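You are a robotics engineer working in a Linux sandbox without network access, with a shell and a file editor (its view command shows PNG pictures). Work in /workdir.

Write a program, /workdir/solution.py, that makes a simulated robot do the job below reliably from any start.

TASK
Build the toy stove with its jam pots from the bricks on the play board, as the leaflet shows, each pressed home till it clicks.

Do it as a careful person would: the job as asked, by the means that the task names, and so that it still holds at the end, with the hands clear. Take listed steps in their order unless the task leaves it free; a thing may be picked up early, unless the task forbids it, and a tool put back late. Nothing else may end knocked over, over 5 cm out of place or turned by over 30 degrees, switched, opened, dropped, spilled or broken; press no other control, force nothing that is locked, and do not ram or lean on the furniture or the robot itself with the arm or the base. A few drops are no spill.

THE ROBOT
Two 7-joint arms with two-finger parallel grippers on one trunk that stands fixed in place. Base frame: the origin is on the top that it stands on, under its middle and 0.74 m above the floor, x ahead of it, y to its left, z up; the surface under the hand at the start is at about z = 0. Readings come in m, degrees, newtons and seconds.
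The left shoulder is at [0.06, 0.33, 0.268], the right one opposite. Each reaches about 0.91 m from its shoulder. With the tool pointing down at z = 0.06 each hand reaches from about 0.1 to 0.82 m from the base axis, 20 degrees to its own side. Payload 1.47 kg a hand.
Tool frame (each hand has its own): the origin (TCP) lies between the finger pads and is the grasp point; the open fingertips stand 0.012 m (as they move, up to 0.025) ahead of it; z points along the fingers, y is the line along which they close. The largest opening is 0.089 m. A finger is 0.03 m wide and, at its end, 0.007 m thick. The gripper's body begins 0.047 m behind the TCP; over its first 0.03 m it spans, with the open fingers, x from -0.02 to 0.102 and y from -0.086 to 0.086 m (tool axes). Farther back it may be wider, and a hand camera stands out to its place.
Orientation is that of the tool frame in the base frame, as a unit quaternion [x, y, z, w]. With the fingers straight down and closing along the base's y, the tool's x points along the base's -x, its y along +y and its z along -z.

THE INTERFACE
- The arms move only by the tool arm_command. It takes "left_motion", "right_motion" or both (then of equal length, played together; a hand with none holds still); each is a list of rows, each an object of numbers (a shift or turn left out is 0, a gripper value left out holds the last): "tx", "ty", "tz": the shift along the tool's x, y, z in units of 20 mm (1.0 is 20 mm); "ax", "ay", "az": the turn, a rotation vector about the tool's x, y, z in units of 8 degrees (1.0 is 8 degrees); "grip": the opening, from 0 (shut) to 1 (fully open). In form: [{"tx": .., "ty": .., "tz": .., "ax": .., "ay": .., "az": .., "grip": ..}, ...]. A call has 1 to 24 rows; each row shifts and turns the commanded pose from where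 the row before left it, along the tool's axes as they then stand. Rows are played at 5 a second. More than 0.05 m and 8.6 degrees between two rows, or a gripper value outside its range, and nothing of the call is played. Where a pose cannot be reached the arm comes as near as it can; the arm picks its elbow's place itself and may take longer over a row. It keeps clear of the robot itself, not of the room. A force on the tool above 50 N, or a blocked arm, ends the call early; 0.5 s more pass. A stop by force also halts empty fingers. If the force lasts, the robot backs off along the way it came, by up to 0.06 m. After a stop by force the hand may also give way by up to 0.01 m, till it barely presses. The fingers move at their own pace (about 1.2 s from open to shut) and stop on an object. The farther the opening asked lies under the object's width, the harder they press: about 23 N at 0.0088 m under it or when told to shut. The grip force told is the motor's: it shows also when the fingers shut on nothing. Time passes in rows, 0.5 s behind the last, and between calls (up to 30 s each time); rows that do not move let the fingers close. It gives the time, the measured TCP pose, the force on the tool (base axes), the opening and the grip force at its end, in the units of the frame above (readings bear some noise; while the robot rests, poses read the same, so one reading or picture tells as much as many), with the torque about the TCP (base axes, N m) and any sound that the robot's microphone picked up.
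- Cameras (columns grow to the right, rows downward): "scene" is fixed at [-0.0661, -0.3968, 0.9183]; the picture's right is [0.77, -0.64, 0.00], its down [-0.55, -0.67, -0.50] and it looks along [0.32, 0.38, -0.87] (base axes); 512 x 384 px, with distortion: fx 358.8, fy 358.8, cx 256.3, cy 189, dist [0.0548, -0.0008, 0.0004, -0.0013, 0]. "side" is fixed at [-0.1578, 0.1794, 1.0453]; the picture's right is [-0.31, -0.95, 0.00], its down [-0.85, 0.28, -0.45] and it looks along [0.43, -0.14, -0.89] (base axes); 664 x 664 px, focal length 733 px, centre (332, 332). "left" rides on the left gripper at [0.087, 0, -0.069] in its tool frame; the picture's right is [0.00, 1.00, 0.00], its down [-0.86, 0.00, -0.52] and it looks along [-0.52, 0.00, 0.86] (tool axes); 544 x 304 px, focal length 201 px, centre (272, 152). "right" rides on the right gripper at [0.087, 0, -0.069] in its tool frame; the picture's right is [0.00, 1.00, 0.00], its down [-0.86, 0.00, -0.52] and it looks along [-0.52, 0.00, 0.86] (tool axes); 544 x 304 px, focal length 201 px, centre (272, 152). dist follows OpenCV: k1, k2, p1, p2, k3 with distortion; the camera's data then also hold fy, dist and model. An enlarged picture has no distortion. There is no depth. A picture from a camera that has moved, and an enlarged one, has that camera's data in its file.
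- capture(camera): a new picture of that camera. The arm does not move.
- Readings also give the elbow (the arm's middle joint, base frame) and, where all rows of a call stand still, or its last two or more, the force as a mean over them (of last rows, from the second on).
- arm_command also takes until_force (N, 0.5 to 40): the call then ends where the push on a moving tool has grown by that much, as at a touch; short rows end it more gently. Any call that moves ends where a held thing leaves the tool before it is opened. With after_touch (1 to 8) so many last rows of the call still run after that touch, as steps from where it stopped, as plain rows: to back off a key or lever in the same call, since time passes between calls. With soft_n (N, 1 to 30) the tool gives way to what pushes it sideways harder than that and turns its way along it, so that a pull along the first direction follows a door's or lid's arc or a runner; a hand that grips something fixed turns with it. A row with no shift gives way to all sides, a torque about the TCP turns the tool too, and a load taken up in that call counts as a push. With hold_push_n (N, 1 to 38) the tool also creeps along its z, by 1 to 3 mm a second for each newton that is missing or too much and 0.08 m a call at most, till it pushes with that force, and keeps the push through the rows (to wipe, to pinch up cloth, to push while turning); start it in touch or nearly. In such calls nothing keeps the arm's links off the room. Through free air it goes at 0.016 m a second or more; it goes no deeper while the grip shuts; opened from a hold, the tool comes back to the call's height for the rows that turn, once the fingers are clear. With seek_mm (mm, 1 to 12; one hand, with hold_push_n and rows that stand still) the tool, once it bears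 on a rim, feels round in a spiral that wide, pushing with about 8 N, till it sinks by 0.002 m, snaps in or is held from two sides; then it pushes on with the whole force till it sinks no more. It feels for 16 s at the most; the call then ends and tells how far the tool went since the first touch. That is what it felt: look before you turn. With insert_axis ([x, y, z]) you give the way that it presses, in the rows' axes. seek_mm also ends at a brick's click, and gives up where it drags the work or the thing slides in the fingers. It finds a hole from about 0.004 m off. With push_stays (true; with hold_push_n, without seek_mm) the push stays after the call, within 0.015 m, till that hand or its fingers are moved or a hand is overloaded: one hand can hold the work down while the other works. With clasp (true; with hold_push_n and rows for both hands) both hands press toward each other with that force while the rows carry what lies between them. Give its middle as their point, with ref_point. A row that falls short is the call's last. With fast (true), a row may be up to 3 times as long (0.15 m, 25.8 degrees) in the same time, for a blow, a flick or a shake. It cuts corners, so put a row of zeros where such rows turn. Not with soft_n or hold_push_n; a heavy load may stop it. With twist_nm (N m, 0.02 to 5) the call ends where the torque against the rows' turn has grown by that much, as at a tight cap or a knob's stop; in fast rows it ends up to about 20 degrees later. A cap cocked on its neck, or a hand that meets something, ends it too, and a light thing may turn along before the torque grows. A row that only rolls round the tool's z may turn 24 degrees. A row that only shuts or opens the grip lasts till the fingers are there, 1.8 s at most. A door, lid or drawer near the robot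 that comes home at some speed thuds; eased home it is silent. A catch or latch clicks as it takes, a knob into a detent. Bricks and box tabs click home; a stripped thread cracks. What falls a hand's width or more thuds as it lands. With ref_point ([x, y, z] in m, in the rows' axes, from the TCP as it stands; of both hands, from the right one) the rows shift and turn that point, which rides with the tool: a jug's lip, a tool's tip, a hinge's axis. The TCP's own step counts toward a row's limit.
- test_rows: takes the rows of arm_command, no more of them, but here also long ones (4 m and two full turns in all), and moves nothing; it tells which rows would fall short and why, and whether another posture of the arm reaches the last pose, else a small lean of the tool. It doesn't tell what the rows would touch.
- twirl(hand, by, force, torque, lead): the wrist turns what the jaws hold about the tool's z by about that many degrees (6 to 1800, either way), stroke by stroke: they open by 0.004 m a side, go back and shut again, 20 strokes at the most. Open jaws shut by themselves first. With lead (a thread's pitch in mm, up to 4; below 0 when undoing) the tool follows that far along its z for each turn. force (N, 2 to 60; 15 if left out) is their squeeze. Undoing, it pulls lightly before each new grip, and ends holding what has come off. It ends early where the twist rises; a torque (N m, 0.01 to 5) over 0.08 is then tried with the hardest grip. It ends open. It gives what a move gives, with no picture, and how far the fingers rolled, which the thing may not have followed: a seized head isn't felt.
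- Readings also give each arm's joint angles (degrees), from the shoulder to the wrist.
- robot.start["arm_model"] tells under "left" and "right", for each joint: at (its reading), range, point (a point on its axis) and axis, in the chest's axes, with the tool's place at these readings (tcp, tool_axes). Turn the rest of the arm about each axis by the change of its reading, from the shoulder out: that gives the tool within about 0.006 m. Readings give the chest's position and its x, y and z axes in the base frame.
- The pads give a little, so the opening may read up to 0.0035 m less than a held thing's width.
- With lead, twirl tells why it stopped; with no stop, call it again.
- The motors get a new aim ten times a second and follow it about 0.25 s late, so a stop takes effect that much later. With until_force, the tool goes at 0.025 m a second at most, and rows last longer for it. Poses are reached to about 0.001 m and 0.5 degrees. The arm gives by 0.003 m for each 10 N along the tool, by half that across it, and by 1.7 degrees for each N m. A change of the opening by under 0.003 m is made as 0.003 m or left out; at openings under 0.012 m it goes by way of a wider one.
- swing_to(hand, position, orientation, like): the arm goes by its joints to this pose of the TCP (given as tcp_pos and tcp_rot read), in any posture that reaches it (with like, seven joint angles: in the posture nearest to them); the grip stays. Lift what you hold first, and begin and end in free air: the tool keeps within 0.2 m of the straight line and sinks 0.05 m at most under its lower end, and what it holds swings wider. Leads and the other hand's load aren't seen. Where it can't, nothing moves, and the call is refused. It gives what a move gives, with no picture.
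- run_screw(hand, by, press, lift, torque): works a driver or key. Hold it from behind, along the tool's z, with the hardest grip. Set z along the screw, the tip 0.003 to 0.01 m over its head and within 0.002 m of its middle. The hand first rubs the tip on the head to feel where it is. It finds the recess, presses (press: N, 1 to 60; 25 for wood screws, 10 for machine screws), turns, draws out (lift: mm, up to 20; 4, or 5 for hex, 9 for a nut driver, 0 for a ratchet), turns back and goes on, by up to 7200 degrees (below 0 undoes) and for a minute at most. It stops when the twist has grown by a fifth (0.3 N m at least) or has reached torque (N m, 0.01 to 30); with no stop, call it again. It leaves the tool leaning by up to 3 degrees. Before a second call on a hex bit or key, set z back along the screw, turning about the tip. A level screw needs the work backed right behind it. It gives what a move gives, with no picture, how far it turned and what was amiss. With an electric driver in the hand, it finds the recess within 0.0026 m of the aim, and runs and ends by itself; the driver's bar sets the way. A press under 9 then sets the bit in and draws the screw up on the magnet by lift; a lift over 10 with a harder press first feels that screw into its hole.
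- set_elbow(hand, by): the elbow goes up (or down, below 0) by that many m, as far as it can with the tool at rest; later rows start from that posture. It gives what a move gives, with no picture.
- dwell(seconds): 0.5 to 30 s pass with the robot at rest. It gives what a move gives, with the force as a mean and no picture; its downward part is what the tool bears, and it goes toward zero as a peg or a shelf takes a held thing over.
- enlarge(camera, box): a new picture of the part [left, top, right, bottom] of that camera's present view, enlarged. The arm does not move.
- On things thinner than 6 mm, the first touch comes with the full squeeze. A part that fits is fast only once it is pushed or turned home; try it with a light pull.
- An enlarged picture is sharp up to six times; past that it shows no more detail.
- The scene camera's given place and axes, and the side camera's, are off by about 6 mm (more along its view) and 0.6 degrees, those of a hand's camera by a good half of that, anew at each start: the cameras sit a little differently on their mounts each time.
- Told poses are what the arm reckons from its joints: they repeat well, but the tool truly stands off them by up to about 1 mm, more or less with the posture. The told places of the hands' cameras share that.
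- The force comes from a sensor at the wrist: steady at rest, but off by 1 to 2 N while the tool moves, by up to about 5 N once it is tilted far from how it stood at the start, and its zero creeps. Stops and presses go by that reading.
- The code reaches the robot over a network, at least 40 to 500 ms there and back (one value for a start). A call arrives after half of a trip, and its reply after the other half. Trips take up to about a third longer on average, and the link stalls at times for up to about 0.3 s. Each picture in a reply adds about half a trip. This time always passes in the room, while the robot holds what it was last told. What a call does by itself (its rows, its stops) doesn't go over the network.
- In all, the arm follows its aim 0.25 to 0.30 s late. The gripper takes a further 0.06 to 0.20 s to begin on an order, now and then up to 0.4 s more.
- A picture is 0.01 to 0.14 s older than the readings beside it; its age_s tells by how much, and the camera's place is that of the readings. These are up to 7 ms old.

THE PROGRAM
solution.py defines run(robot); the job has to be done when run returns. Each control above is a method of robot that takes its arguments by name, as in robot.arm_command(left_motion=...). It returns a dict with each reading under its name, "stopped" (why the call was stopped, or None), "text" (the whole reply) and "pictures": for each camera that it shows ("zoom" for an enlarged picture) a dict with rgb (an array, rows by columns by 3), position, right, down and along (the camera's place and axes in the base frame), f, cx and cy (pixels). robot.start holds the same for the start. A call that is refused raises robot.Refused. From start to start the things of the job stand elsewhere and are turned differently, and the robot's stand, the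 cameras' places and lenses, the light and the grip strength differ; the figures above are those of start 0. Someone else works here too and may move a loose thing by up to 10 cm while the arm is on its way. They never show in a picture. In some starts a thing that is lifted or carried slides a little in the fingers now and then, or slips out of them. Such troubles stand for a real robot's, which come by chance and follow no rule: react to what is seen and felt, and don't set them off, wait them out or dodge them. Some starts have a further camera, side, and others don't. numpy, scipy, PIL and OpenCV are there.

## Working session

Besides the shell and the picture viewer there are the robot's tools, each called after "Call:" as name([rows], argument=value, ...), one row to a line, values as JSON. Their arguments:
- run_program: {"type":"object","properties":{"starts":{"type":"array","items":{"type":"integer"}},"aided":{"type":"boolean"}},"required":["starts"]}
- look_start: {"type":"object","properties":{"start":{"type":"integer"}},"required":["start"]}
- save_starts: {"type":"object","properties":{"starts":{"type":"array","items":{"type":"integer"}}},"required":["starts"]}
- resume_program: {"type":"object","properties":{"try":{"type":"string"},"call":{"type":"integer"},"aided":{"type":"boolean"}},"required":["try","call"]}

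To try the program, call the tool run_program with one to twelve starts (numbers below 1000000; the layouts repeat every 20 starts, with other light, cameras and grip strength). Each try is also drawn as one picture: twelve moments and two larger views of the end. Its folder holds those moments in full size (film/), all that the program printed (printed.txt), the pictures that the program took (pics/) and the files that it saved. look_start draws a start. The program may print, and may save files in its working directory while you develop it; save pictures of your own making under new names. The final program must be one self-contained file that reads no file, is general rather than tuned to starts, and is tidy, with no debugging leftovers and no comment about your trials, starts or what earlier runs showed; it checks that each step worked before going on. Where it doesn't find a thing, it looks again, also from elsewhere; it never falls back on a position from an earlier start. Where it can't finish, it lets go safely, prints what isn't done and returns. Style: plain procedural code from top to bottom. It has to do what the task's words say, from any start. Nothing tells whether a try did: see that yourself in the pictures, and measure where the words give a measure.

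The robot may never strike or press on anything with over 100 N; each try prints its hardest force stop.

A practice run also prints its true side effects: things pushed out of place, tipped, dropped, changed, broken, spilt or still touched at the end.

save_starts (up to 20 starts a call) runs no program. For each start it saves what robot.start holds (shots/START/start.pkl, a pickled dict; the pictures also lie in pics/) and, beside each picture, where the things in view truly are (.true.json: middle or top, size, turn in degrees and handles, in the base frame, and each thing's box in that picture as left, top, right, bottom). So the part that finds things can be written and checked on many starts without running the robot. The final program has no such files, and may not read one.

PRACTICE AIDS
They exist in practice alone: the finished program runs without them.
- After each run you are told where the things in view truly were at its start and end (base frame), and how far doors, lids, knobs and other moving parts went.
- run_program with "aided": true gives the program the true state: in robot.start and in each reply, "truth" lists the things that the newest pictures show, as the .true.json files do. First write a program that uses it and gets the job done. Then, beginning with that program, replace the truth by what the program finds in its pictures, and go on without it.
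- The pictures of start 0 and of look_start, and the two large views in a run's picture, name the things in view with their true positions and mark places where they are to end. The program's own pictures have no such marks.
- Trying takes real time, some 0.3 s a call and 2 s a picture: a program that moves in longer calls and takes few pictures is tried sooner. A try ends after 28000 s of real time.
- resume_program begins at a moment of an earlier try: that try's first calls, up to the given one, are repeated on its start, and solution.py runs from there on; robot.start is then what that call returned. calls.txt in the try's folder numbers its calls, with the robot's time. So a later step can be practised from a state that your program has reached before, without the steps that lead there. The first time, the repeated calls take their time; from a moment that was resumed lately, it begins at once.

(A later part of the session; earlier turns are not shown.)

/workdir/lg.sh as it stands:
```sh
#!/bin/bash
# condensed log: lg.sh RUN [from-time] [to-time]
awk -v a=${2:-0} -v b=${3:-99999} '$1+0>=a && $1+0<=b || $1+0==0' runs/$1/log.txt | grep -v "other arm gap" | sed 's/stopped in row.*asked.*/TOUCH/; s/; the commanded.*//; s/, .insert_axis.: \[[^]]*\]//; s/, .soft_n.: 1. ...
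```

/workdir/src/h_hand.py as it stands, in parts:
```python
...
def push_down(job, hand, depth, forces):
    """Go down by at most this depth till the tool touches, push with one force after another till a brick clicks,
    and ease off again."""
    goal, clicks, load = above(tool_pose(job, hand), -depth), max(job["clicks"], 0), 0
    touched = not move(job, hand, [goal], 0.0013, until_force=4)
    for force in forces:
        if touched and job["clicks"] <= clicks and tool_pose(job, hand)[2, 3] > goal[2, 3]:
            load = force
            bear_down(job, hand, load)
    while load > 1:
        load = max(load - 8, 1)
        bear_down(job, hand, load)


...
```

```bash
cd /workdir && W=200 ./lg.sh 021_start20 | grep -v picture | head -120
```

```text
 666.0 > r 7 {'until_force': 4} [290.3 35. 123.5] yaw -149.8 lean 1.2 F [0.2, 0.2, 0.2] w 31.2 21 TOUCH
 667.6 > r 5 {'hold_push_n': 13} [290.1 35.3 122.4] yaw -149.8 lean 1.2 F [0.1, -1.1, 11.8] w 31.2 21
 669.3 > r 5 {'hold_push_n': 18} [290.1 35.1 122. ] yaw -149.8 lean 1.2 F [0.3, 0.3, 15.7] w 31.2 21
 670.9 > r 5 {'hold_push_n': 22} [290. 34.9 118.8] yaw -149.8 lean 1.1 F [0.0, 1.4, 18.2] w 31.6 21 heard: click
 672.5 > r 5 {'hold_push_n': 14} [290. 34.9 118.8] yaw -149.8 lean 1.1 F [0.1, 1.0, 15.7] w 31.6 21
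 674.1 > r 5 {'hold_push_n': 6} [290. 34.8 118.9] yaw -149.9 lean 1.1 F [1.6, 2.0, 5.2] w 31.6 21
 675.8 > r 5 {'hold_push_n': 1} [289.5 33.9 119.2] yaw -149.8 lean 1.3 F [0.3, 2.1, 2.4] w 31.6 21
 677.0 > r 1 [289.4 33.8 118.1] yaw -149.8 lean 1.6 F [-0.2, 0.0, 0.0] w 39.6 0
 678.2 > r 3 [289.4 33.8 167.9] yaw -149.8 lean 1.5 F [-0.2, 0.3, 0.3] w 39.6 0
 678.2 STEP 16
 678.2 plan left direct red cost 7.28 tool [169.7 222.9 35.2] [180. 10. -45.5] H [-5.5 0. 36.7] [172.9 7.1 -45.4]
 683.1 > r 11 [ 297.6 -264.4 250.1] yaw -168.2 lean 0.4 F [-0.3, 0.0, -0.1] w 39.6 0
 686.4 > l 13 [176.4 215.6 94.9] yaw 134.4 lean 10.2 F [0.2, -0.1, 0.2] w 23.6 0
 686.4 found red small round brick [160.3 230.8 0. ] [0. 0. 6.3] raw z -0.2 m 0.80 [ 1.4 1.56 -0.44 -2.75]
 686.4 again [-1.1 -0.6 0. ] [0. 0. 6.7]
 687.7 > l 2 [173.7 217.6 74.4] yaw 134.5 lean 9.6 F [0.1, 0.0, 0.4] w 23.6 0
 690.8 > l 10 {'until_force': 6} [169. 222.3 35.2] yaw 134.5 lean 10.2 F [0.1, 0.1, 0.3] w 23.6 0
 692.0 > l 1 [169. 222.3 35.2] yaw 134.5 lean 10.2 F [0.1, 0.1, 0.3] w 15.6 21
 693.1 > l 2 [172.8 218.2 65.3] yaw 134.5 lean 10.2 F [0.0, 0.1, 0.0] w 15.6 21
 697.4 > l 18 [255.9 3.8 162. ] yaw 31.2 lean 10.2 F [0.4, 0.0, 0.4] w 15.6 20
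 697.4 hold [-0. 0.6 -0.1] [-0.3 -0.1 -0. ] q 0.84 H [-6.1 -0.2 37. ] [172.5 7.5 -45.4]
 697.4 plate [304.2 66.2 6.3] [ -0.2 -0.1 -89.2] q 0.72 outline -0.000
 699.2 > l 2 [252.2 1.5 157.3] yaw 30.8 lean 10.3 F [0.1, 0.2, 0.1] w 15.6 21
 704.6 > l 24 {'until_force': 6} [252.6 1.5 56.9] yaw 30.9 lean 10.6 F [-0.1, -0.2, 0.2] w 15.6 21
 704.6 hold [ 0. 0.4 -0.2] [-0.1 -0.3 0. ] q 0.71 H [-6.3 -0.5 37.2] [172.5 7.8 -45.5]
 704.6 plate [304.2 65.9 6.2] [ -0.1 0. -89.2] q 0.64 outline -0.000
 704.6 hover [ 1.3 -0.8 8.9] [ 0.1 -0.4 -15. ]
 706.1 > l 2 [253.2 2.5 53.5] yaw 30.8 lean 10.9 F [0.2, 0.2, 0.3] w 15.6 20
 706.1 before [0.2 0. 5.5] [ 0.2 -0. -0.1]
 707.4 > l 7 {'until_force': 4} [253. 2.5 51.6] yaw 30.8 lean 10.9 F [0.0, 0.1, 0.6] w 15.6 21 TOUCH
 709.0 > l 5 {'hold_push_n': 13} [252.1 1.6 47.6] yaw 30.8 lean 11.0 F [-0.5, -0.3, 6.6] w 15.6 21
 710.6 > l 5 {'hold_push_n': 18} [253.5 3.1 44.7] yaw 31.0 lean 11.4 F [0.7, 1.4, 15.4] w 15.6 21 heard: click
 712.2 > l 5 {'hold_push_n': 10} [253.5 3.1 44.7] yaw 31.0 lean 11.4 F [-0.5, 0.7, 12.3] w 15.6 22
 713.9 > l 5 {'hold_push_n': 2} [252.2 5.4 44.8] yaw 31.0 lean 11.1 F [0.0, -0.4, 1.0] w 15.6 21
 715.5 > l 5 {'hold_push_n': 1} [252.2 5.4 44.8] yaw 31.0 lean 11.1 F [-0.1, 0.0, 0.8] w 15.6 21
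 715.5 after True [-2.8 -1.9 -3.1] [-0.1 0.5 0.3]
 717.1 > l 1 [252.2 5.4 44.8] yaw 31.0 lean 11.1 F [0.1, 0.0, 0.5] w 23.6 0
 718.3 > l 3 [251.8 5.3 94.8] yaw 31.0 lean 11.1 F [-0.2, -0.1, 0.1] w 23.6 0
 718.3 plate [303.5 67.8 6.3] [ -0.2 -0. -89.9] q 0.72 outline -0.000
 718.3 proud [-0. -0. -0.2] [-0.4 -0.3 0. ] q 0.75
 718.3 result True
 718.3 TIPS ('red', 'small round brick', 7, 0, 0, 0)
 721.1 > l 7 [256.7 7.8 90.1] yaw 30.1 lean 0.1 F [0.0, 0.2, 0.3] w 39.6 0
 722.5 > l 1 [256.7 7.7 90.1] yaw 30.1 lean 0.1 F [0.1, 0.1, 0.3] w 0.0 17
 724.5 > l 7 {'until_force': 6} [256.9 7.8 66.3] yaw 30.1 lean 0.1 F [0.3, -0.1, 0.4] w 0.0 18
 726.5 > l 8 {'until_force': 4} [257. 7.4 60. ] yaw 30.1 lean 0.1 F [-0.4, -0.2, 1.2] w 0.0 17 TOUCH
 728.1 > l 5 {'hold_push_n': 16} [257.1 7.4 59.6] yaw 30.1 lean 0.3 F [-0.8, 0.9, 14.8] w 0.0 15 heard: pop, click
 729.8 > l 5 {'hold_push_n': 22} [257. 7.1 59.5] yaw 30.1 lean 1.0 F [-0.3, -1.0, 19.1] w 0.0 15
 731.4 > l 5 {'hold_push_n': 27} [256.8 6.9 59.3] yaw 30.3 lean 1.6 F [-0.6, -0.4, 25.3] w 0.0 15
 733.0 > l 5 {'hold_push_n': 32} [256.5 6.7 59.2] yaw 30.2 lean 2.5 F [0.6, -0.1, 31.2] w 0.0 16
 734.6 > l 5 {'hold_push_n': 38} [256.4 6.5 58.8] yaw 30.3 lean 3.1 F [0.5, -0.3, 37.5] w 0.0 14
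 736.2 > l 5 {'hold_push_n': 30} [256.1 6.6 58.8] yaw 30.2 lean 3.8 F [0.3, 0.0, 31.8] w 0.0 15
 737.9 > l 5 {'hold_push_n': 22} [255.9 6.6 58.9] yaw 30.2 lean 4.0 F [0.7, 0.8, 24.2] w 0.0 15
 739.5 > l 5 {'hold_push_n': 14} [255.7 6.6 59.2] yaw 30.2 lean 4.3 F [-0.2, 0.2, 16.9] w 0.0 15 heard: pop, click
 741.1 > l 5 {'hold_push_n': 6} [255.1 7.8 59.3] yaw 30.2 lean 4.1 F [0.3, -0.1, 8.6] w 0.0 15
 742.8 > l 5 {'hold_push_n': 1} [254. 10. 59.6] yaw 30.2 lean 4.0 F [0.1, 0.0, 0.7] w 0.0 17
 743.8 > l 2 [256.8 7.5 100.1] yaw 30.0 lean 0.2 F [0.1, 0.1, 0.1] w 0.0 17
 743.8 clicks 0
 743.8 TIPS ('black', 'round plate', 5, 1, 0.0832, 0)
 745.4 > l 4 [287.2 36. 160.7] yaw 30.1 lean 0.2 F [-0.1, 0.1, 0.2] w 40.0 0
 746.8 > l 1 [287.1 36. 160.6] yaw 30.0 lean 0.2 F [-0.2, 0.2, 0.3] w 0.0 17
 748.8 > l 7 {'until_force': 6} [288. 35.7 136.3] yaw 30.0 lean 0.2 F [0.0, 0.2, 0.1] w 0.0 17
 750.7 > l 8 {'until_force': 4} [288.2 35.3 130.6] yaw 30.0 lean 0.2 F [-0.4, 0.2, 0.7] w 0.0 15 TOUCH
 752.4 > l 5 {'hold_push_n': 16} [288.3 35.2 130.3] yaw 30.0 lean 0.2 F [-1.5, 0.8, 15.5] w 0.0 15
 754.0 > l 5 {'hold_push_n': 22} [288.2 35.3 130.2] yaw 30.1 lean 0.4 F [-0.5, 0.6, 21.3] w 0.0 15
 755.6 > l 5 {'hold_push_n': 27} [288.2 35.3 130.1] yaw 30.1 lean 0.6 F [-1.0, 0.8, 27.1] w 0.0 16
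 757.3 > l 5 {'hold_push_n': 32} [288.2 35.4 130.1] yaw 30.1 lean 0.8 F [-1.3, 0.5, 31.0] w 0.0 15
 758.9 > l 5 {'hold_push_n': 38} [288.3 35.3 129.9] yaw 30.1 lean 0.8 F [-0.4, 0.1, 36.4] w 0.0 15
 760.5 > l 5 {'hold_push_n': 30} [288.3 35.3 130. ] yaw 30.1 lean 0.6 F [0.1, 0.2, 32.2] w 0.0 15
 762.1 > l 5 {'hold_push_n': 22} [288.4 35.3 130.1] yaw 30.1 lean 0.4 F [-0.4, -0.7, 24.3] w 0.0 15
 763.8 > l 5 {'hold_push_n': 14} [288.1 35.4 130.2] yaw 30.1 lean 0.4 F [1.5, -0.2, 15.8] w 0.0 15
 765.4 > l 5 {'hold_push_n': 6} [287.7 35.9 130.2] yaw 30.1 lean 0.1 F [1.0, 0.0, 8.0] w 0.0 15
 767.0 > l 5 {'hold_push_n': 1} [286.8 37.8 130.4] yaw 30.1 lean 0.4 F [0.2, 0.0, 0.4] w 0.0 17
 768.0 > l 2 [287.7 36. 170.4] yaw 30.0 lean 0.3 F [0.0, 0.2, 0.1] w 0.0 18
 768.0 clicks 0
 768.0 TIPS ('yellow', '1x2 brick', 3, 3, 0.064, 0)
 769.1 > l 2 [310.7 67.5 154.5] yaw 30.4 lean 0.5 F [-0.2, 0.0, -0.1] w 40.0 0
 770.5 > l 1 [310.7 67.4 154.5] yaw 30.4 lean 0.5 F [-0.2, 0.1, -0.1] w 0.0 17
 772.6 > l 7 {'until_force': 6} [311.2 68.1 129.7] yaw 29.9 lean 0.2 F [0.2, 0.1, 0.1] w 0.0 16
 774.5 > l 8 {'until_force': 4} [311.6 67.6 124.3] yaw 29.9 lean 0.2 F [0.1, 0.2, 0.9] w 0.0 15 TOUCH
 776.1 > l 5 {'hold_push_n': 16} [311.7 67.7 124.1] yaw 29.9 lean 0.7 F [-0.2, -1.3, 12.0] w 0.0 15
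 777.7 > l 5 {'hold_push_n': 22} [311.3 67.7 123.8] yaw 29.9 lean 0.9 F [-0.8, -1.2, 19.9] w 0.0 15
 779.4 > l 5 {'hold_push_n': 27} [311.2 67.6 123.7] yaw 29.9 lean 1.0 F [-0.4, 0.8, 26.4] w 0.0 15
 781.0 > l 5 {'hold_push_n': 32} [311.3 67.7 123.6] yaw 29.9 lean 1.1 F [-0.8, 0.0, 30.6] w 0.0 15
 782.6 > l 5 {'hold_push_n': 38} [311.2 67.8 123.5] yaw 30.0 lean 1.3 F [-0.6, 0.0, 38.2] w 0.0 15
 784.2 > l 5 {'hold_push_n': 30} [311.2 67.7 123.6] yaw 30.0 lean 1.1 F [1.2, -0.9, 29.5] w 0.0 15
 785.9 > l 5 {'hold_push_n': 22} [310.9 67.7 123.8] yaw 30.0 lean 0.8 F [0.6, -1.4, 21.6] w 0.0 15
 787.5 > l 5 {'hold_push_n': 14} [310.8 67.7 123.9] yaw 30.0 lean 0.9 F [-0.2, -0.5, 16.1] w 0.0 14
 789.1 > l 5 {'hold_push_n': 6} [310.2 68.8 124.1] yaw 30.0 lean 0.4 F [1.0, 0.8, 6.3] w 0.0 15
 790.8 > l 5 {'hold_push_n': 1} [308.3 69.6 124. ] yaw 30.0 lean 0.2 F [-0.2, 0.4, 0.8] w 0.0 16
 791.9 > l 2 [311.5 68.2 164.1] yaw 30.0 lean 0.2 F [-0.2, 0.3, 0.1] w 0.0 17
 791.9 clicks 0
 791.9 TIPS ('red', 'round plate', 1, 1, 0.064, 0)
 793.2 > l 3 [287.9 100. 141.3] yaw 30.0 lean 0.3 F [0.1, 0.0, 0.1] w 40.0 0
 794.9 > l 1 [287.9 100. 141.2] yaw 30.0 lean 0.3 F [-0.1, -0.1, 0.1] w 0.0 17
 796.9 > l 7 {'until_force': 6} [287.4 99.6 116.7] yaw 30.0 lean 0.2 F [0.0, 0.1, -0.1] w 0.0 16
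 798.8 > l 8 {'until_force': 4} [287.6 99.3 111.4] yaw 29.9 lean 0.1 F [0.1, 0.3, 0.6] w 0.0 17 TOUCH
 800.4 > l 5 {'hold_push_n': 16} [287.6 99.3 111.1] yaw 29.9 lean 0.1 F [-1.0, -0.9, 14.9] w 0.0 15
 802.0 > l 5 {'hold_push_n': 22} [287.6 99.3 111. ] yaw 30.0 lean 0.3 F [0.3, 0.3, 21.2] w 0.0 15
 803.7 > l 5 {'hold_push_n': 27} [287.7 99.4 110.9] yaw 30.0 lean 0.3 F [-0.2, -1.1, 25.3] w 0.0 15
 805.3 > l 5 {'hold_push_n': 32} [287.6 99.4 110.5] yaw 30.0 lean 0.4 F [-0.6, 0.9, 32.4] w 0.0 15
 806.9 > l 5 {'hold_push_n': 38} [287.5 99.5 110.5] yaw 30.0 lean 0.7 F [0.8, -1.3, 35.2] w 0.0 15
 808.5 > l 5 {'hold_push_n': 30} [287.5 99.5 110.6] yaw 30.0 lean 0.6 F [2.2, -1.2, 28.7] w 0.0 15
 810.2 > l 5 {'hold_push_n': 22} [287.5 99.4 110.6] yaw 30.1 lean 0.3 F [1.3, -0.2, 23.1] w 0.0 15
 811.8 > l 5 {'hold_push_n': 14} [287.6 99.6 110.8] yaw 30.1 lean 0.5 F [0.4, -2.2, 13.9] w 0.0 15
 813.4 > l 5 {'hold_push_n': 6} [287.4 99.9 110.9] yaw 30.1 lean 0.5 F [-0.3, -1.1, 8.1] w 0.0 15
 815.0 > l 5 {'hold_push_n': 1} [285.5 100.7 111.4] yaw 30.1 lean 0.6 F [0.0, 0.5, 0.3] w 0.0 15
 816.0 > l 2 [288.4 99.4 151. ] yaw 30.1 lean 0.3 F [0.1, 0.0, -0.3] w 0.0 17
 816.0 clicks 0
 816.0 TIPS ('white', 'small round brick', 1, 3, 0.0448, 0)
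 820.4 > l 15 [311.5 107.7 135.1] yaw 104.8 lean 0.2 F [0.3, 0.2, 0.1] w 40.0 0
 821.8 > l 1 [311.4 107.8 135.1] yaw 104.8 lean 0.2 F [0.2, 0.2, 0.1] w 0.0 17
 823.9 > l 7 {'until_force': 6} [311.6 107.7 110.5] yaw 104.8 lean 0.2 F [0.1, 0.2, 0.2] w 0.0 18
 825.8 > l 8 {'until_force': 4} [311.6 107.3 104.8] yaw 104.8 lean 0.2 F [-0.3, 0.3, 0.5] w 0.0 16 TOUCH
 827.5 > l 5 {'hold_push_n': 16} [311.7 107.5 104.6] yaw 105.2 lean 0.6 F [-0.2, -1.8, 13.4] w 0.0 15
 829.1 > l 5 {'hold_push_n': 22} [311.7 107.5 104.5] yaw 105.2 lean 0.6 F [-1.1, 0.4, 20.7] w 0.0 16
 830.7 > l 5 {'hold_push_n': 27} [311.8 107.5 104.5] yaw 104.8 lean 0.8 F [-0.7, -1.0, 25.9] w 0.0 15
 832.4 > l 5 {'hold_push_n': 32} [311.8 107.6 104.5] yaw 104.8 lean 0.9 F [1.2, -0.6, 29.2] w 0.0 15
 834.0 > l 5 {'hold_push_n': 38} [311.8 107.7 104.4] yaw 104.8 lean 1.1 F [-0.6, -0.8, 36.1] w 0.0 15
 835.6 > l 5 {'hold_push_n': 30} [311.8 107.7 104.4] yaw 104.8 lean 1.0 F [0.5, 0.1, 31.9] w 0.0 15
```

```bash
cd /workdir && sed -i 's/    while load > 1:/    while load > 2:/' src/h_hand.py && cat src/e_look.py src/f_find.py
```

```text
# ---------------------------------------------------------------- looking

UNSURE_HEIGHTS = np.arange(-5, 6) * 0.003


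def look(job, hand, point=None, span=None):
    """A view from a hand's camera: all of it, or enlarged to a height of span (m) round a point."""
    if point is None:
        picture = job["robot"].capture(camera=hand)["pictures"][hand]
    else:
        lens = dict(job["lens"][hand], T=tool_pose(job, hand) @ job["mount"][hand] @ job["correction"][hand])
        half = lens["size"] / 2 * np.clip(span / pixel_size(lens, point) / lens["size"][1], 1 / 6, 1)
        middle = np.clip(project(lens, point), half, lens["size"] - half)
        box = [float(v) for v in (*(middle - half), *(middle + half))]
        picture = job["robot"].enlarge(camera=hand, box=box)["pictures"]["zoom"]
    view = make_view(picture, job["correction"][hand])
    view["fingers"] = finger_solids(tool_pose(job, hand), width_of(job, hand))
    view["hand"] = hand
    keep(job, view)  #D
    return view


def pixel_grid(view):
    return np.dstack(np.meshgrid(*map(np.arange, view["size"])))


def silhouette(view, solids):
    mask = np.zeros(view["size"][::-1], np.uint8)
    angles = np.arange(24) * np.pi / 12
    for T, half, is_round in solids:
        ring = np.column_stack([np.cos(angles), np.sin(angles)]) if is_round else [(1, 1), (1, -1), (-1, 1), (-1, -1)]
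        points = apply(T, np.array([(x, y, z) for x, y in ring for z in (-1, 1)]) * half)
        if (apply(inverse(view["T"]), points)[:, 2] > 0.005).all():
            cv2.fillConvexPoly(mask, cv2.convexHull(np.int32(np.round(project(view, points)))), 1)
    return mask


def learn_tones(job, view):
    """The board's tone, from round the base plate, and the table's, for this camera."""
    places = on_level(view, pixel_grid(view), BOARD)
    outside = (np.abs(apply(inverse(job["plate"]), places)[..., :2]) - half_size("base plate")[:2]).max(-1)
    board = np.median(view["tone"][(outside > 0.015) & (outside < 0.07) & (places[..., 0] > job["plate"][0, 3])], 0)
    warm = (view["tone"][..., 0] > board[0] + 0.5) & (view["tone"][..., 2] > board[2] - 0.7) & (outside < 0.35)
    job["tones"][view["hand"]] = board, np.median(view["tone"][warm], 0) if warm.any() else board + (0.7, 0.03, 0)


def bare_ground(job, view):
    """The pixels that show the board, and those that show the board or the table."""
    board, table = job["tones"][view["hand"]]
    warmth, greenness, light = (view["tone"] - board).transpose(2, 0, 1)
    warmth = warmth / (table[0] - board[0])
    plain = (np.abs(greenness - np.clip(warmth, 0, 1) * (table[1] - board[1])) < 0.075) & (light > -1.15)
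    on_board, on_table = plain & (np.abs(warmth) < 0.2), plain & (warmth > 0.72) & (warmth < 1.4)
    seam = cv2.dilate(np.uint8(on_board), disc(3)) & cv2.dilate(np.uint8(on_table), disc(3))
    return on_board, cv2.medianBlur(np.uint8(on_board | on_table | (plain & (seam > 0))), 3) > 0


def search(view, parts, guesses, reach, blockers=()):
    """The poses that the guesses slide to, with their weight of evidence, the best first."""
    found = []
    for T in guesses:
        rows = visible_edges(parts, T, view["T"][:3, 3], blockers, 0.0012)
        score, T = slide_search(view, rows, T, reach)
        found.append(((score - 0.2) * np.sqrt(len(rows)), T))
    return sorted(found, key=lambda entry: -entry[0])


def outline_error(job, view, T, blockers):
    """The share of the base plate's area by which its green disagrees with this pose. Glare may pale it."""
    inside = silhouette(view, [body_solid("base plate", T)])
    covered = silhouette(view, [body_solid(shape, T @ seat) for shape, seat in job["model"][1:]] + list(blockers))
    near = silhouette(view, [(T, half_size("base plate") + (0.03, 0.03, 0), False)])
    margin = disc(0.004 / pixel_size(view, T[:3, 3]))
    counted = (near > 0) & (cv2.dilate(covered, margin) == 0)
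    within, beyond = counted & (cv2.erode(inside, margin) > 0), counted & (cv2.dilate(inside, margin) == 0)
    if not within.any() or not beyond.any():
        return 1.0
    warmth, greenness, _ = (view["tone"] - np.percentile(view["tone"][beyond], 35, axis=0)).transpose(2, 0, 1)
    return ((greenness < 0.03)[within].sum() + ((greenness > 0.2) & (warmth < 0.7))[beyond].sum()) / within.sum()


def nearer_and_farther(view, T, heights):
    """The pose moved along the line of sight by each of these heights."""
    way = view["T"][:3, 3] - T[:3, 3]
    return [pose(way / way[2] * height) @ T for height in heights]


def fit_plate(job, view, guess, reach, turns=(0,), heights=(0,), blockers=()):
    """The pose of the base plate, with all that is built on it, near a guess; None if it isn't there.
    The studs give the grid, and the outline helps to tell which of its places is the right one."""
    model, blockers = job["model"], view["fingers"] + list(blockers)
    T = search(view, model, [guess @ spin("z", turn) for turn in turns], reach, blockers)[0][1]
    T = search(view, model, nearer_and_farther(view, T, heights), 0.006, blockers)[0][1]
    places, fits = [T], []
    if outline_error(job, view, T, blockers) > 0.03:
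        quarter = -90 * np.sign(wrap(heading(T[:3, 0]) - heading(guess[:3, 0])))
        others = [T @ pose((i * PITCH, j * PITCH, 0)) @ spin("z", turn) for turn in sorted({0, quarter}, key=abs)
                  for i in (0, -1, 1, -2, 2) for j in (0, -1, 1, -2, 2)][1:]
        places += sorted(others, key=lambda place: outline_error(job, view, place, blockers))[:2]
    for T in places:
        if len(turns) > 1 or norm(T[:3, 3] - guess[:3, 3]) > 0.003:
            T = search(view, model, [T @ spin("z", turn) for turn in (-3, -1.5, 0, 1.5, 3)], 0.005, blockers)[0][1]
        T, quality = refine([view], model, T, blockers, (T, (0.01, 0.01, 0.004, 0.02, 0.02, 0.1)))
        unmoved = norm(T[:3, 3] - guess[:3, 3]) < 0.004
        fits.append((quality - outline_error(job, view, T, blockers) + 0.05 * unmoved, T))
        log(job, "  plate", fmt(T), "q %.2f outline %.3f" % (quality, quality - fits[-1][0] + 0.05 * unmoved))  #D
    merit, T = max(fits, key=lambda fit: fit[0])
    return T if merit > 0.48 and outline_error(job, view, T, blockers) < 0.15 else None


def spot_plate(job, hand):
    """Look for the base plate anywhere in this hand's view."""
    wide = look(job, hand)
    greenness = wide["tone"][..., 1]
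    mask = np.uint8(greenness > np.median(greenness) + 0.11) & (1 - silhouette(wide, wide["fingers"]))
    labels, count = ndimage.label(cv2.dilate(cv2.morphologyEx(mask, cv2.MORPH_OPEN, disc(1)), disc(3)))
    patches = []
    for label in range(1, count + 1):
        pixels = np.argwhere((labels == label) & (mask > 0))[:, ::-1]
        middle, sides, _ = cv2.minAreaRect(np.float32(on_level(wide, pixels, BOARD + FLAT)[:, :2]))
        patches.append((abs(max(sides) - 8 * PITCH) + abs(min(sides) - 6 * PITCH), middle))
    for misfit, middle in sorted(patches)[:3]:
        if misfit < 0.09 and norm(middle) < 0.7:
            guess = pose((*middle, BOARD)) @ spin("z", heading(job["plate"][:3, 0]))
            view = look(job, hand, guess[:3, 3] + (0, 0, 0.02), 0.2)
            T = fit_plate(job, view, guess, 0.035, range(-45, 46, 3), UNSURE_HEIGHTS, held_solids(job, hand))
            if T is not None:
                job["plate"] = level_pose(T, BOARD)
                if hand not in job["tones"]:
                    learn_tones(job, wide)
                return True
    return False


def held_solids(job, hand):
    hold = job["held"].get(hand)
    return solids_of(hold["shape"], tool_pose(job, hand) @ hold["H"]) if hold else []


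def find_plate(job, hand):
    """Bring the base plate's pose up to date. It is loose: if it has been moved, look for it from higher up."""
    view = look(job, hand, job["plate"][:3, 3] + (0, 0, 0.02), 0.16)
    T = fit_plate(job, view, job["plate"], 0.012, blockers=held_solids(job, hand))
    if T is not None:
        job["plate"] = level_pose(T, BOARD)
        return True
    for shift, roll in ((0, 180), (0.04, 100), (0.04, 260), (0.12, 180)):
        place = pushed_out(job, hand, np.array([*job["plate"][:2, 3] + (shift, 0), LOOKOUT]))
        tool = downward(place, heading(place[:2] - job["shoulder"][hand]) + roll)
        if travel(job, hand, tool, load=job["held"].get(hand)) and spot_plate(job, hand):
            return True
    return False


def level_pose(T, z):
    return pose((*T[:2, 3], z)) @ spin("z", heading(T[:3, 0]))


def calibrate(job, hand):
    """Find how the hand's camera really sits, from views of the base plate at several turns of the wrist."""
    sightings, plate = [], job["plate"]
    bearing = heading(plate[:2, 3] - job["shoulder"][hand])
    rolls = (290, 220, 140, 70) if wrist_roll(job, hand, tool_pose(job, hand)) > 180 else (70, 140, 220, 290)
    for roll, height in zip(rolls, (0.17, 0.12, 0.12, 0.17)):
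        position = (downward((*plate[:2, 3], height), bearing + roll) @ pose((-0.02, 0, 0)))[:3, 3]
        if sweep(job, hand, downward(pushed_out(job, hand, position), bearing + roll)):
            view = look(job, hand, plate[:3, 3], 0.16)
            T = fit_plate(job, view, plate, 0.015, heights=UNSURE_HEIGHTS)
            if T is not None:
                sightings.append((view["told"], inverse(view["T"]) @ T))
    corners = half_size("base plate") * [(1, 1, 2), (1, -1, 2), (-1, 1, 2), (-1, -1, 2)]

    def errors(x):
        truth = apply(pose((x[6], x[7], 0)) @ plate @ spin("z", x[8]), corners)
        misses = [apply(told @ pose(x[:3], x[3:6]) @ seen, corners) - truth for told, seen in sightings]
        return np.concatenate([np.ravel(misses), 0.05 * x[:3], 0.03 * x[3:6]])

    if len(sightings) < 3:
        return False
    x = least_squares(errors, np.zeros(9), x_scale=[0.001] * 3 + [0.01] * 3 + [0.001, 0.001, 1]).x
    log(job, "calibration", hand, fmt(pose(x[:3], x[3:6])), "worst %.2f" % (1000 * np.abs(errors(x)[:-6]).max()))  #D
    if np.abs(errors(x)[:-6]).max() > 0.002:
        return False
    job["correction"][hand] = pose(x[:3], x[3:6])
    job["plate"] = pose((x[6], x[7], 0)) @ plate @ spin("z", x[8])
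    return True


def map_view(job, view, on_board, bare):
    """Enter what a whole view shows of the table into the map."""
    eye = view["T"][:3, 3]
    points = np.dstack([CELLS, np.full(CELLS.shape[:2], BOARD / 2)])
    pixels, slant = project(view, points), norm(CELLS - eye[:2]) / eye[2]
    seen = in_picture(view, pixels, 1) & (slant < 2.2)
    seen &= sample(cv2.dilate(silhouette(view, view["fingers"]), disc(5)), pixels) == 0
    seen[seen] = ~hidden(points[seen], eye, robot_solids(job, 0.006))
    job["slant of seen"] = np.where(seen, np.minimum(job["slant of seen"], slant), job["slant of seen"])
    free = seen & (sample(np.float32(bare), pixels) > 0.5)
    job["slant of bare"] = np.where(free, np.minimum(job["slant of bare"], slant), job["slant of bare"])
    job["board"] |= seen & (slant < 1.2) & (sample(np.float32(on_board), pixels) > 0.5)
    return seen, free


# ---------------------------------------------------------------- finding the loose bricks

RANGE = 0.58
SHADES = ["black", "grey", "white"]


def alone(shape):
    return [(shape, np.eye(4))]


def kinds_left(job):
    return [step[:2] for step in STEPS[len(job["model"]) - 1:]]


def kind_of(brick):
    return brick["colour"], brick["shape"]


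def colour_of(job, view, shape, T, blockers):
    """Which of the colours that this shape is still wanted in the brick has (None if it has none of them), and how
    light its darkest parts are, which glare doesn't reach, against the ground round it, which shares its shadow."""
    size, inside, free = pixel_size(view, T[:3, 3]), silhouette(view, [body_solid(shape, T)]), silhouette(view, blockers) == 0
    mask = (cv2.erode(inside, disc(0.001 / size)) > 0) & free
    around = (cv2.dilate(inside, disc(0.02 / size)) > cv2.dilate(inside, disc(0.004 / size))) & free
    if not mask.any() or not around.any():
        return None, 0
    board, table = job["tones"][view["hand"]]
    warmth, greenness, _ = (view["tone"][mask] - (board + table) / 2).T
    light = np.percentile(view["tone"][..., 2][mask], 3) - np.median(view["tone"][..., 2][around])
    job["tone log"] = np.round([*np.percentile(warmth, (50, 80)), np.median(greenness), light], 2)  #D
    if np.percentile(warmth, 80) > 0.7:
        likely = ["yellow", "orange", "red"]
    elif np.median(greenness) > 0.15:
        likely = []
    elif np.median(warmth) < -0.25 or np.median(greenness) < -0.15:
        likely = ["purple" if np.median(greenness) < 0.45 * np.median(warmth) else "blue"]
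    else:
        likely = SHADES if light < -1.4 else SHADES[::-1]
    return next((colour for colour in likely if (colour, shape) in kinds_left(job)), None), light


def settle_shades(job, shape):
    """Once all black, grey and white bricks of a shape are found, tell them apart by comparing them."""
    wanted = sorted((colour for colour, other in kinds_left(job) if other == shape and colour in SHADES), key=SHADES.index)
    known = [brick for brick in job["loose"] if brick["shape"] == shape and brick["colour"] in SHADES]
    if len(known) == len(wanted):
        for brick, colour in zip(sorted(known, key=lambda brick: brick["light"]), wanted):
            brick["colour"] = colour


def outline_misfit(view, bare, shape, T, others):
    """The share of a brick's upper face that shows bare ground, and the share just round the brick that doesn't."""
    size, (centre, half, is_round) = pixel_size(view, T[:3, 3]), body_solid(shape, T)
    inside, free = silhouette(view, solids_of(shape, T)), cv2.dilate(silhouette(view, others), disc(0.003 / size)) == 0
    axis = np.abs(T[2, :3]).argmax()
    lifted = pose(T[:3, axis] * np.sign(T[2, axis]) * 1.8 * half[axis]) @ centre
    upper = inside & silhouette(view, [(lifted, half, is_round)])
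    within = (cv2.erode(upper, disc(0.0015 / size)) > 0) & free
    beyond = (cv2.dilate(inside, disc(0.008 / size)) > cv2.dilate(inside, disc(0.003 / size))) & free
    return (bare & within).sum() / (within.sum() + 1), (~bare & beyond).sum() / (beyond.sum() + 1)


def resting(shape, middle, floor, turn):
    """The brick in this orientation, lying on the floor with its middle over this point."""
    depth = -apply(turn, surface_points(shape) - (0, 0, SHAPES[shape][2] / 2))[:, 2].min()
    return pose((*middle[:2], floor + depth)) @ turn @ pose((0, 0, -SHAPES[shape][2] / 2))


def upright_turns(shape):
    step = 15 if SHAPES[shape][0] < 3 else 6 if SHAPES[shape][0] < 6 else 4
    return [spin("z", yaw) for yaw in range(0, symmetry(shape), step)]


def fallen_turns(shape):
    sides = [spin("x", 90)] + ([spin("y", 90)] if shape in ("2x3 brick", "1x2 brick") else [])
    step = 10 if SHAPES[shape][0] < 6 else 5
    turns = [spin("z", yaw) @ side for side in sides for yaw in range(0, 360, step)]
    return turns + [turn @ spin("x", 180) for turn in upright_turns(shape)]


def ground_under(job, shape, T):
    """The height of a brick's lowest point, and that of the lowest ground under it and close round it."""
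< truncated lines 288-324 >
... [])
    for _ in range(2):
        T, quality = refine([view], alone(shape), T, blockers, (T, (0.004, 0.004, 0.002, 0.15, 0.15, 0.15)), 0.0016)
    holes, spill = outline_misfit(view, bare, shape, T, others + view["fingers"])
    colour, light = colour_of(job, view, shape, T, view["fingers"])
    sunk, within = buried(job, shape, T)
    odd = unexplained(view, shape, T, view["fingers"])
    merit = quality - holes - 0.6 * spill - 0.4 * odd - (colour is None)
    merit -= 50 * max(sunk - 0.003, 0) + 2 * within + max(share_hidden(job, shape, T, eye) - 0.3, 0)
    return {"colour": colour, "light": light, "shape": shape, "T": grounded(job, view, shape, T),
            "tone": job.get("tone log"), "raw": T, "odd": odd,  #D
            "quality": quality, "holes": holes, "merit": merit}


def best_fit(job, view, bare, shape, guesses, reach, others, tries=1):
    found = search(view, alone(shape), guesses, reach, view["fingers"])[:tries]
    return max((fitted(job, view, bare, shape, T, others) for _, T in found), key=lambda fit: fit["merit"])


def solids_round(job, spot):
    """The model, and the loose bricks but the one at this spot."""
    here = [brick for brick in job["loose"] if norm(middle_of(brick["shape"], brick["T"])[:2] - spot[:2]) < 0.02]
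    return [body_solid(shape, T) for shape, T in all_parts(job, here)]


def shapes_left(job):
    return [shape for shape in SHAPES if shape in [kind[1] for kind in kinds_left(job)]]


def turned_about(T, point, turn):
    return pose(point, turn) @ pose(-np.asarray(point)) @ T


def sides_of(shape):
    """Directions, some 14 degrees apart, from which a brick can be seen, but for those that show the same."""
    for latitude in np.radians(np.linspace(-90, 90, 13)):
        count = int(symmetry(shape) / 15 * np.cos(latitude) + 0.5) or 1
        for longitude in np.radians(np.arange(count) * symmetry(shape) / count):
            yield np.array([np.cos(longitude) * np.cos(latitude), np.sin(longitude) * np.cos(latitude), np.sin(latitude)])


def tumbled(job, view, edges, shape, spot, reach):
    """The best fit of a brick that may lie in any way near a spot. The search uses the view edges, which may be the
    same view with all known edges left out."""
    eye, found = view["T"][:3, 3], []
    sight = (eye - spot) / norm(eye - spot)
    for side in sides_of(shape):
        T = pose(spot, Rotation.align_vectors(sight, side)[0].as_rotvec()) @ pose((0, 0, -SHAPES[shape][2] / 2))
        rows = visible_edges(alone(shape), T, eye, (), 0.0015)
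        angles = np.arange(0, 2 * np.pi, min(0.0035 / half_size(shape).max(), 0.2))
        matches = [slide_search(edges, rows, turned_about(T, spot, sight * angle), reach) for angle in angles]
        found += [((score - 0.1) * np.sqrt(len(rows)), T) for score, T in sorted(matches, key=lambda match: -match[0])[:2]]
    fits, bare, others = [], bare_ground(job, view)[1], solids_round(job, spot)
    for _, T in sorted(found, key=lambda match: -match[0])[:10]:
        for size in (1, 0.5):
            T = search(edges, alone(shape), nearer_and_farther(view, T, size * np.arange(-3, 4) * 0.006), 0.003)[0][1]
            turns = np.radians(6 * size) * np.vstack([np.zeros(3), np.eye(3), -np.eye(3)])
            T = search(edges, alone(shape), [turned_about(T, middle_of(shape, T), turn) for turn in turns], 0.003)[0][1]
        fits.append(fitted(job, view, bare, shape, T, others))
    return max(fits, key=lambda fit: fit["merit"])


def convincing(fit):
    return fit["merit"] > 0.42 and fit["quality"] > 0.5 and fit["holes"] < 0.25


def lost_shapes(job):
    return sorted({shape for _, shape in missing(job)}) if job["last seen"] is not None else []


def identify(job, view, spot, reach):
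    """The brick that lies near a spot; None if no shape fits."""
    bare, floor = bare_ground(job, view)[1], float(cell_value(job["floor"], spot))
    shapes, others = shapes_left(job), solids_round(job, spot)

    def guesses(shape, turns):
        return [resting(shape, spot, floor, turn) for turn in turns]

    def leaning(fit):
        middle = middle_of(fit["shape"], fit["T"])
        level = pose(turn=turn_of(level_pose(fit["T"], 0)))
        return [resting(fit["shape"], middle, 0, pose(turn=np.radians(lean) * np.array([np.cos(way), np.sin(way), 0]))
                        @ level @ spin("z", yaw))
                for lean in (9, 18) for way in np.arange(8) * np.pi / 4 for yaw in (-6, 0, 6)]

    def ranked(fits):
        return sorted(fits, key=lambda fit: -fit["merit"])

    def upright(tries):
        return [best_fit(job, view, bare, shape, guesses(shape, upright_turns(shape)), reach, others, tries) for shape in shapes]

    fits = ranked(upright(1))
    if fits[0]["merit"] < 0.65:
        fits = ranked(upright(3))
        fits = ranked(fits + [best_fit(job, view, bare, fit["shape"], leaning(fit), 0.012, others, 2) for fit in fits[:3]])
    if fits[0]["merit"] < 0.55:
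        fits = ranked(fits + [best_fit(job, view, bare, shape, guesses(shape, fallen_turns(shape)), reach, others, 2)
                              for shape in shapes])
    if 0.1 < fits[0]["merit"] < 0.55:
        middle = middle_of(fits[0]["shape"], fits[0]["T"])
        fits = ranked(fits + [tumbled(job, view, view, shape, middle, 0.02) for shape in lost_shapes(job)[:2]])
    log(job, "  identify", np.round(spot * 1000), *["| %s m%.2f q%.2f h%.2f o%.2f t%.0f" % (f["shape"], f["merit"], f["quality"], f["holes"], f["odd"], tilt_of(f["T"])) for f in fits[:3]])  #D
    return fits[0] if convincing(fits[0]) else None


def remember(job, brick):
    """Enter a brick, in place of any that was thought to lie there."""
    middle = middle_of(brick["shape"], brick["T"])
    job["loose"] = [other for other in job["loose"] if norm(middle_of(other["shape"], other["T"]) - middle) > 0.014] + [brick]
    settle_shades(job, brick["shape"])
    log(job, "  found", brick["colour"], brick["shape"], fmt(brick["T"]), "raw z %.1f" % (1000 * brick.get("raw", brick["T"])[2, 3]), "m %.2f" % brick.get("merit", 0), brick.get("tone"))  #D


def forget(job, brick):
    job["loose"] = [other for other in job["loose"] if other is not brick]


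def look_again(job, hand, brick):
    """Look closely at where a brick should lie. Gives the brick that does lie there, or None."""
    shape, spot = brick["shape"], middle_of(brick["shape"], brick["T"])
    view = look(job, hand, spot, 0.045 + 2 * half_size(shape).max())
    guesses = [brick["T"] @ spin("z", yaw) for yaw in (0, -4, 4)]
    seen = best_fit(job, view, bare_ground(job, view)[1], shape, guesses, 0.006, solids_round(job, spot))
    forget(job, brick)
    job["last seen"] = spot
    if seen["merit"] < 0.55:
        log(job, "  doubt m%.2f q%.2f" % (seen["merit"], seen["quality"]))  #D
        other = identify(job, view, spot, 0.025)
        if seen["merit"] < 0.42 or (other and other["merit"] > seen["merit"] + 0.08):
            seen = other
    if seen:
        if seen["shape"] == shape and norm(middle_of(shape, seen["T"]) - spot) < 0.01:
            seen.update(colour=brick["colour"], light=brick["light"])
        remember(job, seen)
    return seen


def strange_edges(job, view, plate):
    """The view without the edges of the model, wherever that shows as it should, and of the known loose bricks."""
    rows = visible_edges(job["model"], plate, view["T"][:3, 3], view["fingers"], 0.0005)
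    pixels, normals = project_edges(view, rows, plate)
    offsets, clear = edge_offsets(view, pixels, normals, 1.5)
    shown, size = in_picture(view, pixels), pixel_size(view, plate[:3, 3])
    cells = tuple(np.round(pixels[shown]).astype(int).T[::-1])
    drawn, borne_out = np.zeros((2, *view["size"][::-1]), np.float32)
    np.add.at(drawn, cells, 1)
    np.add.at(borne_out, cells, (clear * (np.abs(offsets) < 1.2))[shown])
    share = ndimage.gaussian_filter(borne_out, 0.003 / size) / (ndimage.gaussian_filter(drawn, 0.003 / size) + 1e-6)
    known = cv2.dilate(np.uint8((drawn > 0) & (share > 0.42)), disc(0.002 / size))
    loose = [solid for brick in job["loose"] for solid in solids_of(brick["shape"], brick["T"])]
    known |= cv2.dilate(silhouette(view, loose + view["fingers"]), disc(0.003 / size))
    return dict(view, field=view["field"] * (known == 0)[..., None], clearness=view["clearness"] * (known == 0))


def look_over_model(job, hand):
    """Look for a lost brick on the model and close round it."""
    view = look(job, hand, np.array([*job["plate"][:2, 3], model_top(job) / 2]), 0.19)
    plate, _ = refine([view], job["model"], search(view, job["model"], [job["plate"]], 0.004, view["fingers"])[0][1],
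                      view["fingers"], (job["plate"], (0.005, 0.005, 0.002, 0.02, 0.02, 0.05)))
    edges, size = strange_edges(job, view, plate), pixel_size(view, plate[:3, 3])
    near = cv2.dilate(silhouette(view, model_solids(job)), disc(0.015 / size))
    strangeness = ndimage.gaussian_filter(edges["clearness"] ** 3, 0.008 / size) * near
    points = np.vstack([apply(T, surface_points(shape)) for shape, T in built_parts(job)])
    for _ in range(2):
        pixel = np.array(np.unravel_index(strangeness.argmax(), strangeness.shape)[::-1])
        ray = [on_level(view, pixel, z) for z in np.arange(model_top(job) + 0.01, BOARD + 0.006, -0.003)]
        spot = next((point for point in ray if norm(points - point).min() < 0.008), ray[-1])
        fits = [tumbled(job, view, edges, shape, spot, 0.025) for shape in lost_shapes(job)[:2]]
        log(job, "  on model", np.round(spot * 1000), "s %.3f" % strangeness.max(), *["| %s m%.2f q%.2f h%.2f o%.2f %s" % (f["shape"], f["merit"], f["quality"], f["holes"], f["odd"], fmt(f["T"])) for f in fits])  #D
        for fit in fits:
            if convincing(fit):
                remember(job, fit)
                return
        strangeness[norm(pixel_grid(view) - pixel) < 0.025 / size] = 0


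def glance(job, hand):
    """Take a whole view, bring the map and the list of bricks up to date, and look closely at what is new."""
    wide = look(job, hand)
    on_board, bare = bare_ground(job, wide)
    labels, _ = ndimage.label(bare)
    bare &= np.bincount(labels.ravel())[labels] > 600
    seen, free = map_view(job, wide, on_board & bare, bare)
    eye = wide["T"][:3, 3]
    for brick in job["loose"]:
        if norm(brick["T"][:2, 3] - eye[:2]) < eye[2] and in_picture(wide, project(wide, brick["T"][:3, 3]), 25) \
                and outline_misfit(wide, bare, brick["shape"], brick["T"], wide["fingers"])[0] > 0.4:
            log(job, "  gone?", kind_of(brick))  #D
            look_again(job, hand, brick)
    update_room(job)
    pixels = project(wide, np.dstack([CELLS, np.full(seen.shape, BOARD / 2)]))
    cut_off = ~in_picture(wide, pixels, 5) | (sample(cv2.dilate(silhouette(wide, wide["fingers"]), disc(9)), pixels) > 0)
    large = cv2.dilate(cv2.morphologyEx(np.uint8(~free), cv2.MORPH_OPEN, disc(0.042 / CELL)), disc(0.01 / CELL))
    near = (norm(CELLS - eye[:2]) < 1.3 * eye[2]) & (norm(CELLS - job["centre"]) < RANGE)
    new = seen & ~free & (large == 0) & near
    job["cleared"] |= free & near
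    for _ in range(30):
        known = cv2.dilate(silhouette(wide, [solid for part in all_parts(job) for solid in solids_of(*part)]), disc(3))
        new &= sample(known, pixels) == 0
        labels, count = ndimage.label(cv2.morphologyEx(np.uint8(new), cv2.MORPH_OPEN, np.ones((3, 3))))
        if not count:
            break
        patch = labels == 1 + np.bincount(labels.ravel())[1:].argmax()
        spot, brick = on_level(wide, pixels[patch].mean(0), 0.014), None
        if not (patch & cut_off).any():
            brick = identify(job, look(job, hand, spot, 0.13), spot, 0.012 + 0.3 * np.ptp(CELLS[patch], axis=0).max())
        if brick:
            remember(job, brick)
        if not brick or patch.sum() * CELL ** 2 < 0.002:
            new &= ~patch
        else:
            new &= norm(CELLS - CELLS[patch].mean(0)) > 0.008
    if lost_shapes(job) and norm(job["plate"][:2, 3] - eye[:2]) < 0.7 * eye[2] \
            and in_picture(wide, project(wide, job["plate"][:3, 3]), 50):
        look_over_model(job, hand)
    update_room(job)
    for brick in job["loose"]:
        lowest, floor = ground_under(job, brick["shape"], brick["T"])
        brick["T"] = above(brick["T"], max(floor - lowest, 0))


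def missing(job):
    """The kinds of brick that are still to be built in but whose place isn't known."""
    wanted = kinds_left(job)
    for brick in job["loose"]:
        if kind_of(brick) in wanted:
            wanted.remove(kind_of(brick))
    return wanted


def in_sight(job, hand, tool, points):
    """Which points on the table this hand's camera would see well from a pose, with the fingers open."""
    lens = dict(job["lens"][hand], T=tool @ job["mount"][hand])
    eye = lens["T"][:3, 3]
    solids = robot_solids(job, 0.015) + [body_solid(shape, T) for shape, T in built_parts(job)[1::3]]
    solids += [(T, half + 0.004, False) for T, half, _ in finger_solids(tool, OPENING)]
    seen = in_picture(lens, project(lens, points), 25) & (norm(points[:, :2] - eye[:2]) < 1.1 * eye[2])
    seen[seen] = ~hidden(points[seen], eye, solids)
    return seen


def hunt(job, found):
    """Look from one place after another until found() is true: each time from where most is in sight of the
    ground that hasn't been seen bare yet, above all near the place where a brick was seen last."""
    if found():
        return True
    cells = CELLS[::4, ::4].reshape(-1, 2)
    cells = cells[(norm(cells - job["centre"]) < RANGE) & (cell_value(job["room"], cells) > 0.01)]
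    on_model = (np.abs((cells - job["plate"][:2, 3]) @ job["plate"][:2, :2]) < half_size("base plate")[:2]).all(1)
    points, views = np.column_stack([cells, np.where(on_model, model_top(job), 0.01)]), []
    for hand, x, y, yaw in product(HANDS, (0.1, 0.2, 0.3, 0.4), np.arange(-1, 5) * 0.12, range(0, 360, 45)):
        tool = downward((x, job["centre"][1] + HANDS[hand] * y, LOOKOUT), yaw)
        if effort(job, hand, tool) < 2 and gap_to_tall_things(job, tool, gripper_boxes(OPENING, OPENING)) > 0.03:
            views.append((hand, tool, in_sight(job, hand, tool, points)))
    likely = np.ones(len(cells))
    if job["last seen"] is not None:
        likely += 100 * np.exp(-(norm(cells - job["last seen"][:2]) / 0.1) ** 2)
    for _ in range(min(16, len(views))):
        open_ground = ~job["cleared"] & (cv2.dilate(np.uint8(footprints(job)), disc(3)) == 0)
        weights = likely * (cell_value(open_ground, cells) | on_model)
        worth = [weights[seen].sum() / (3 + effort(job, hand, tool) + (hand != job["busy"])) for hand, tool, seen in views]
        hand, tool, seen = views.pop(int(np.argmax(worth)))
        likely[seen] *= 0.5
        take_turn(job, hand)
        if travel(job, hand, tool, OPENING):
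            glance(job, hand)
        if found():
            return True
    return False
```

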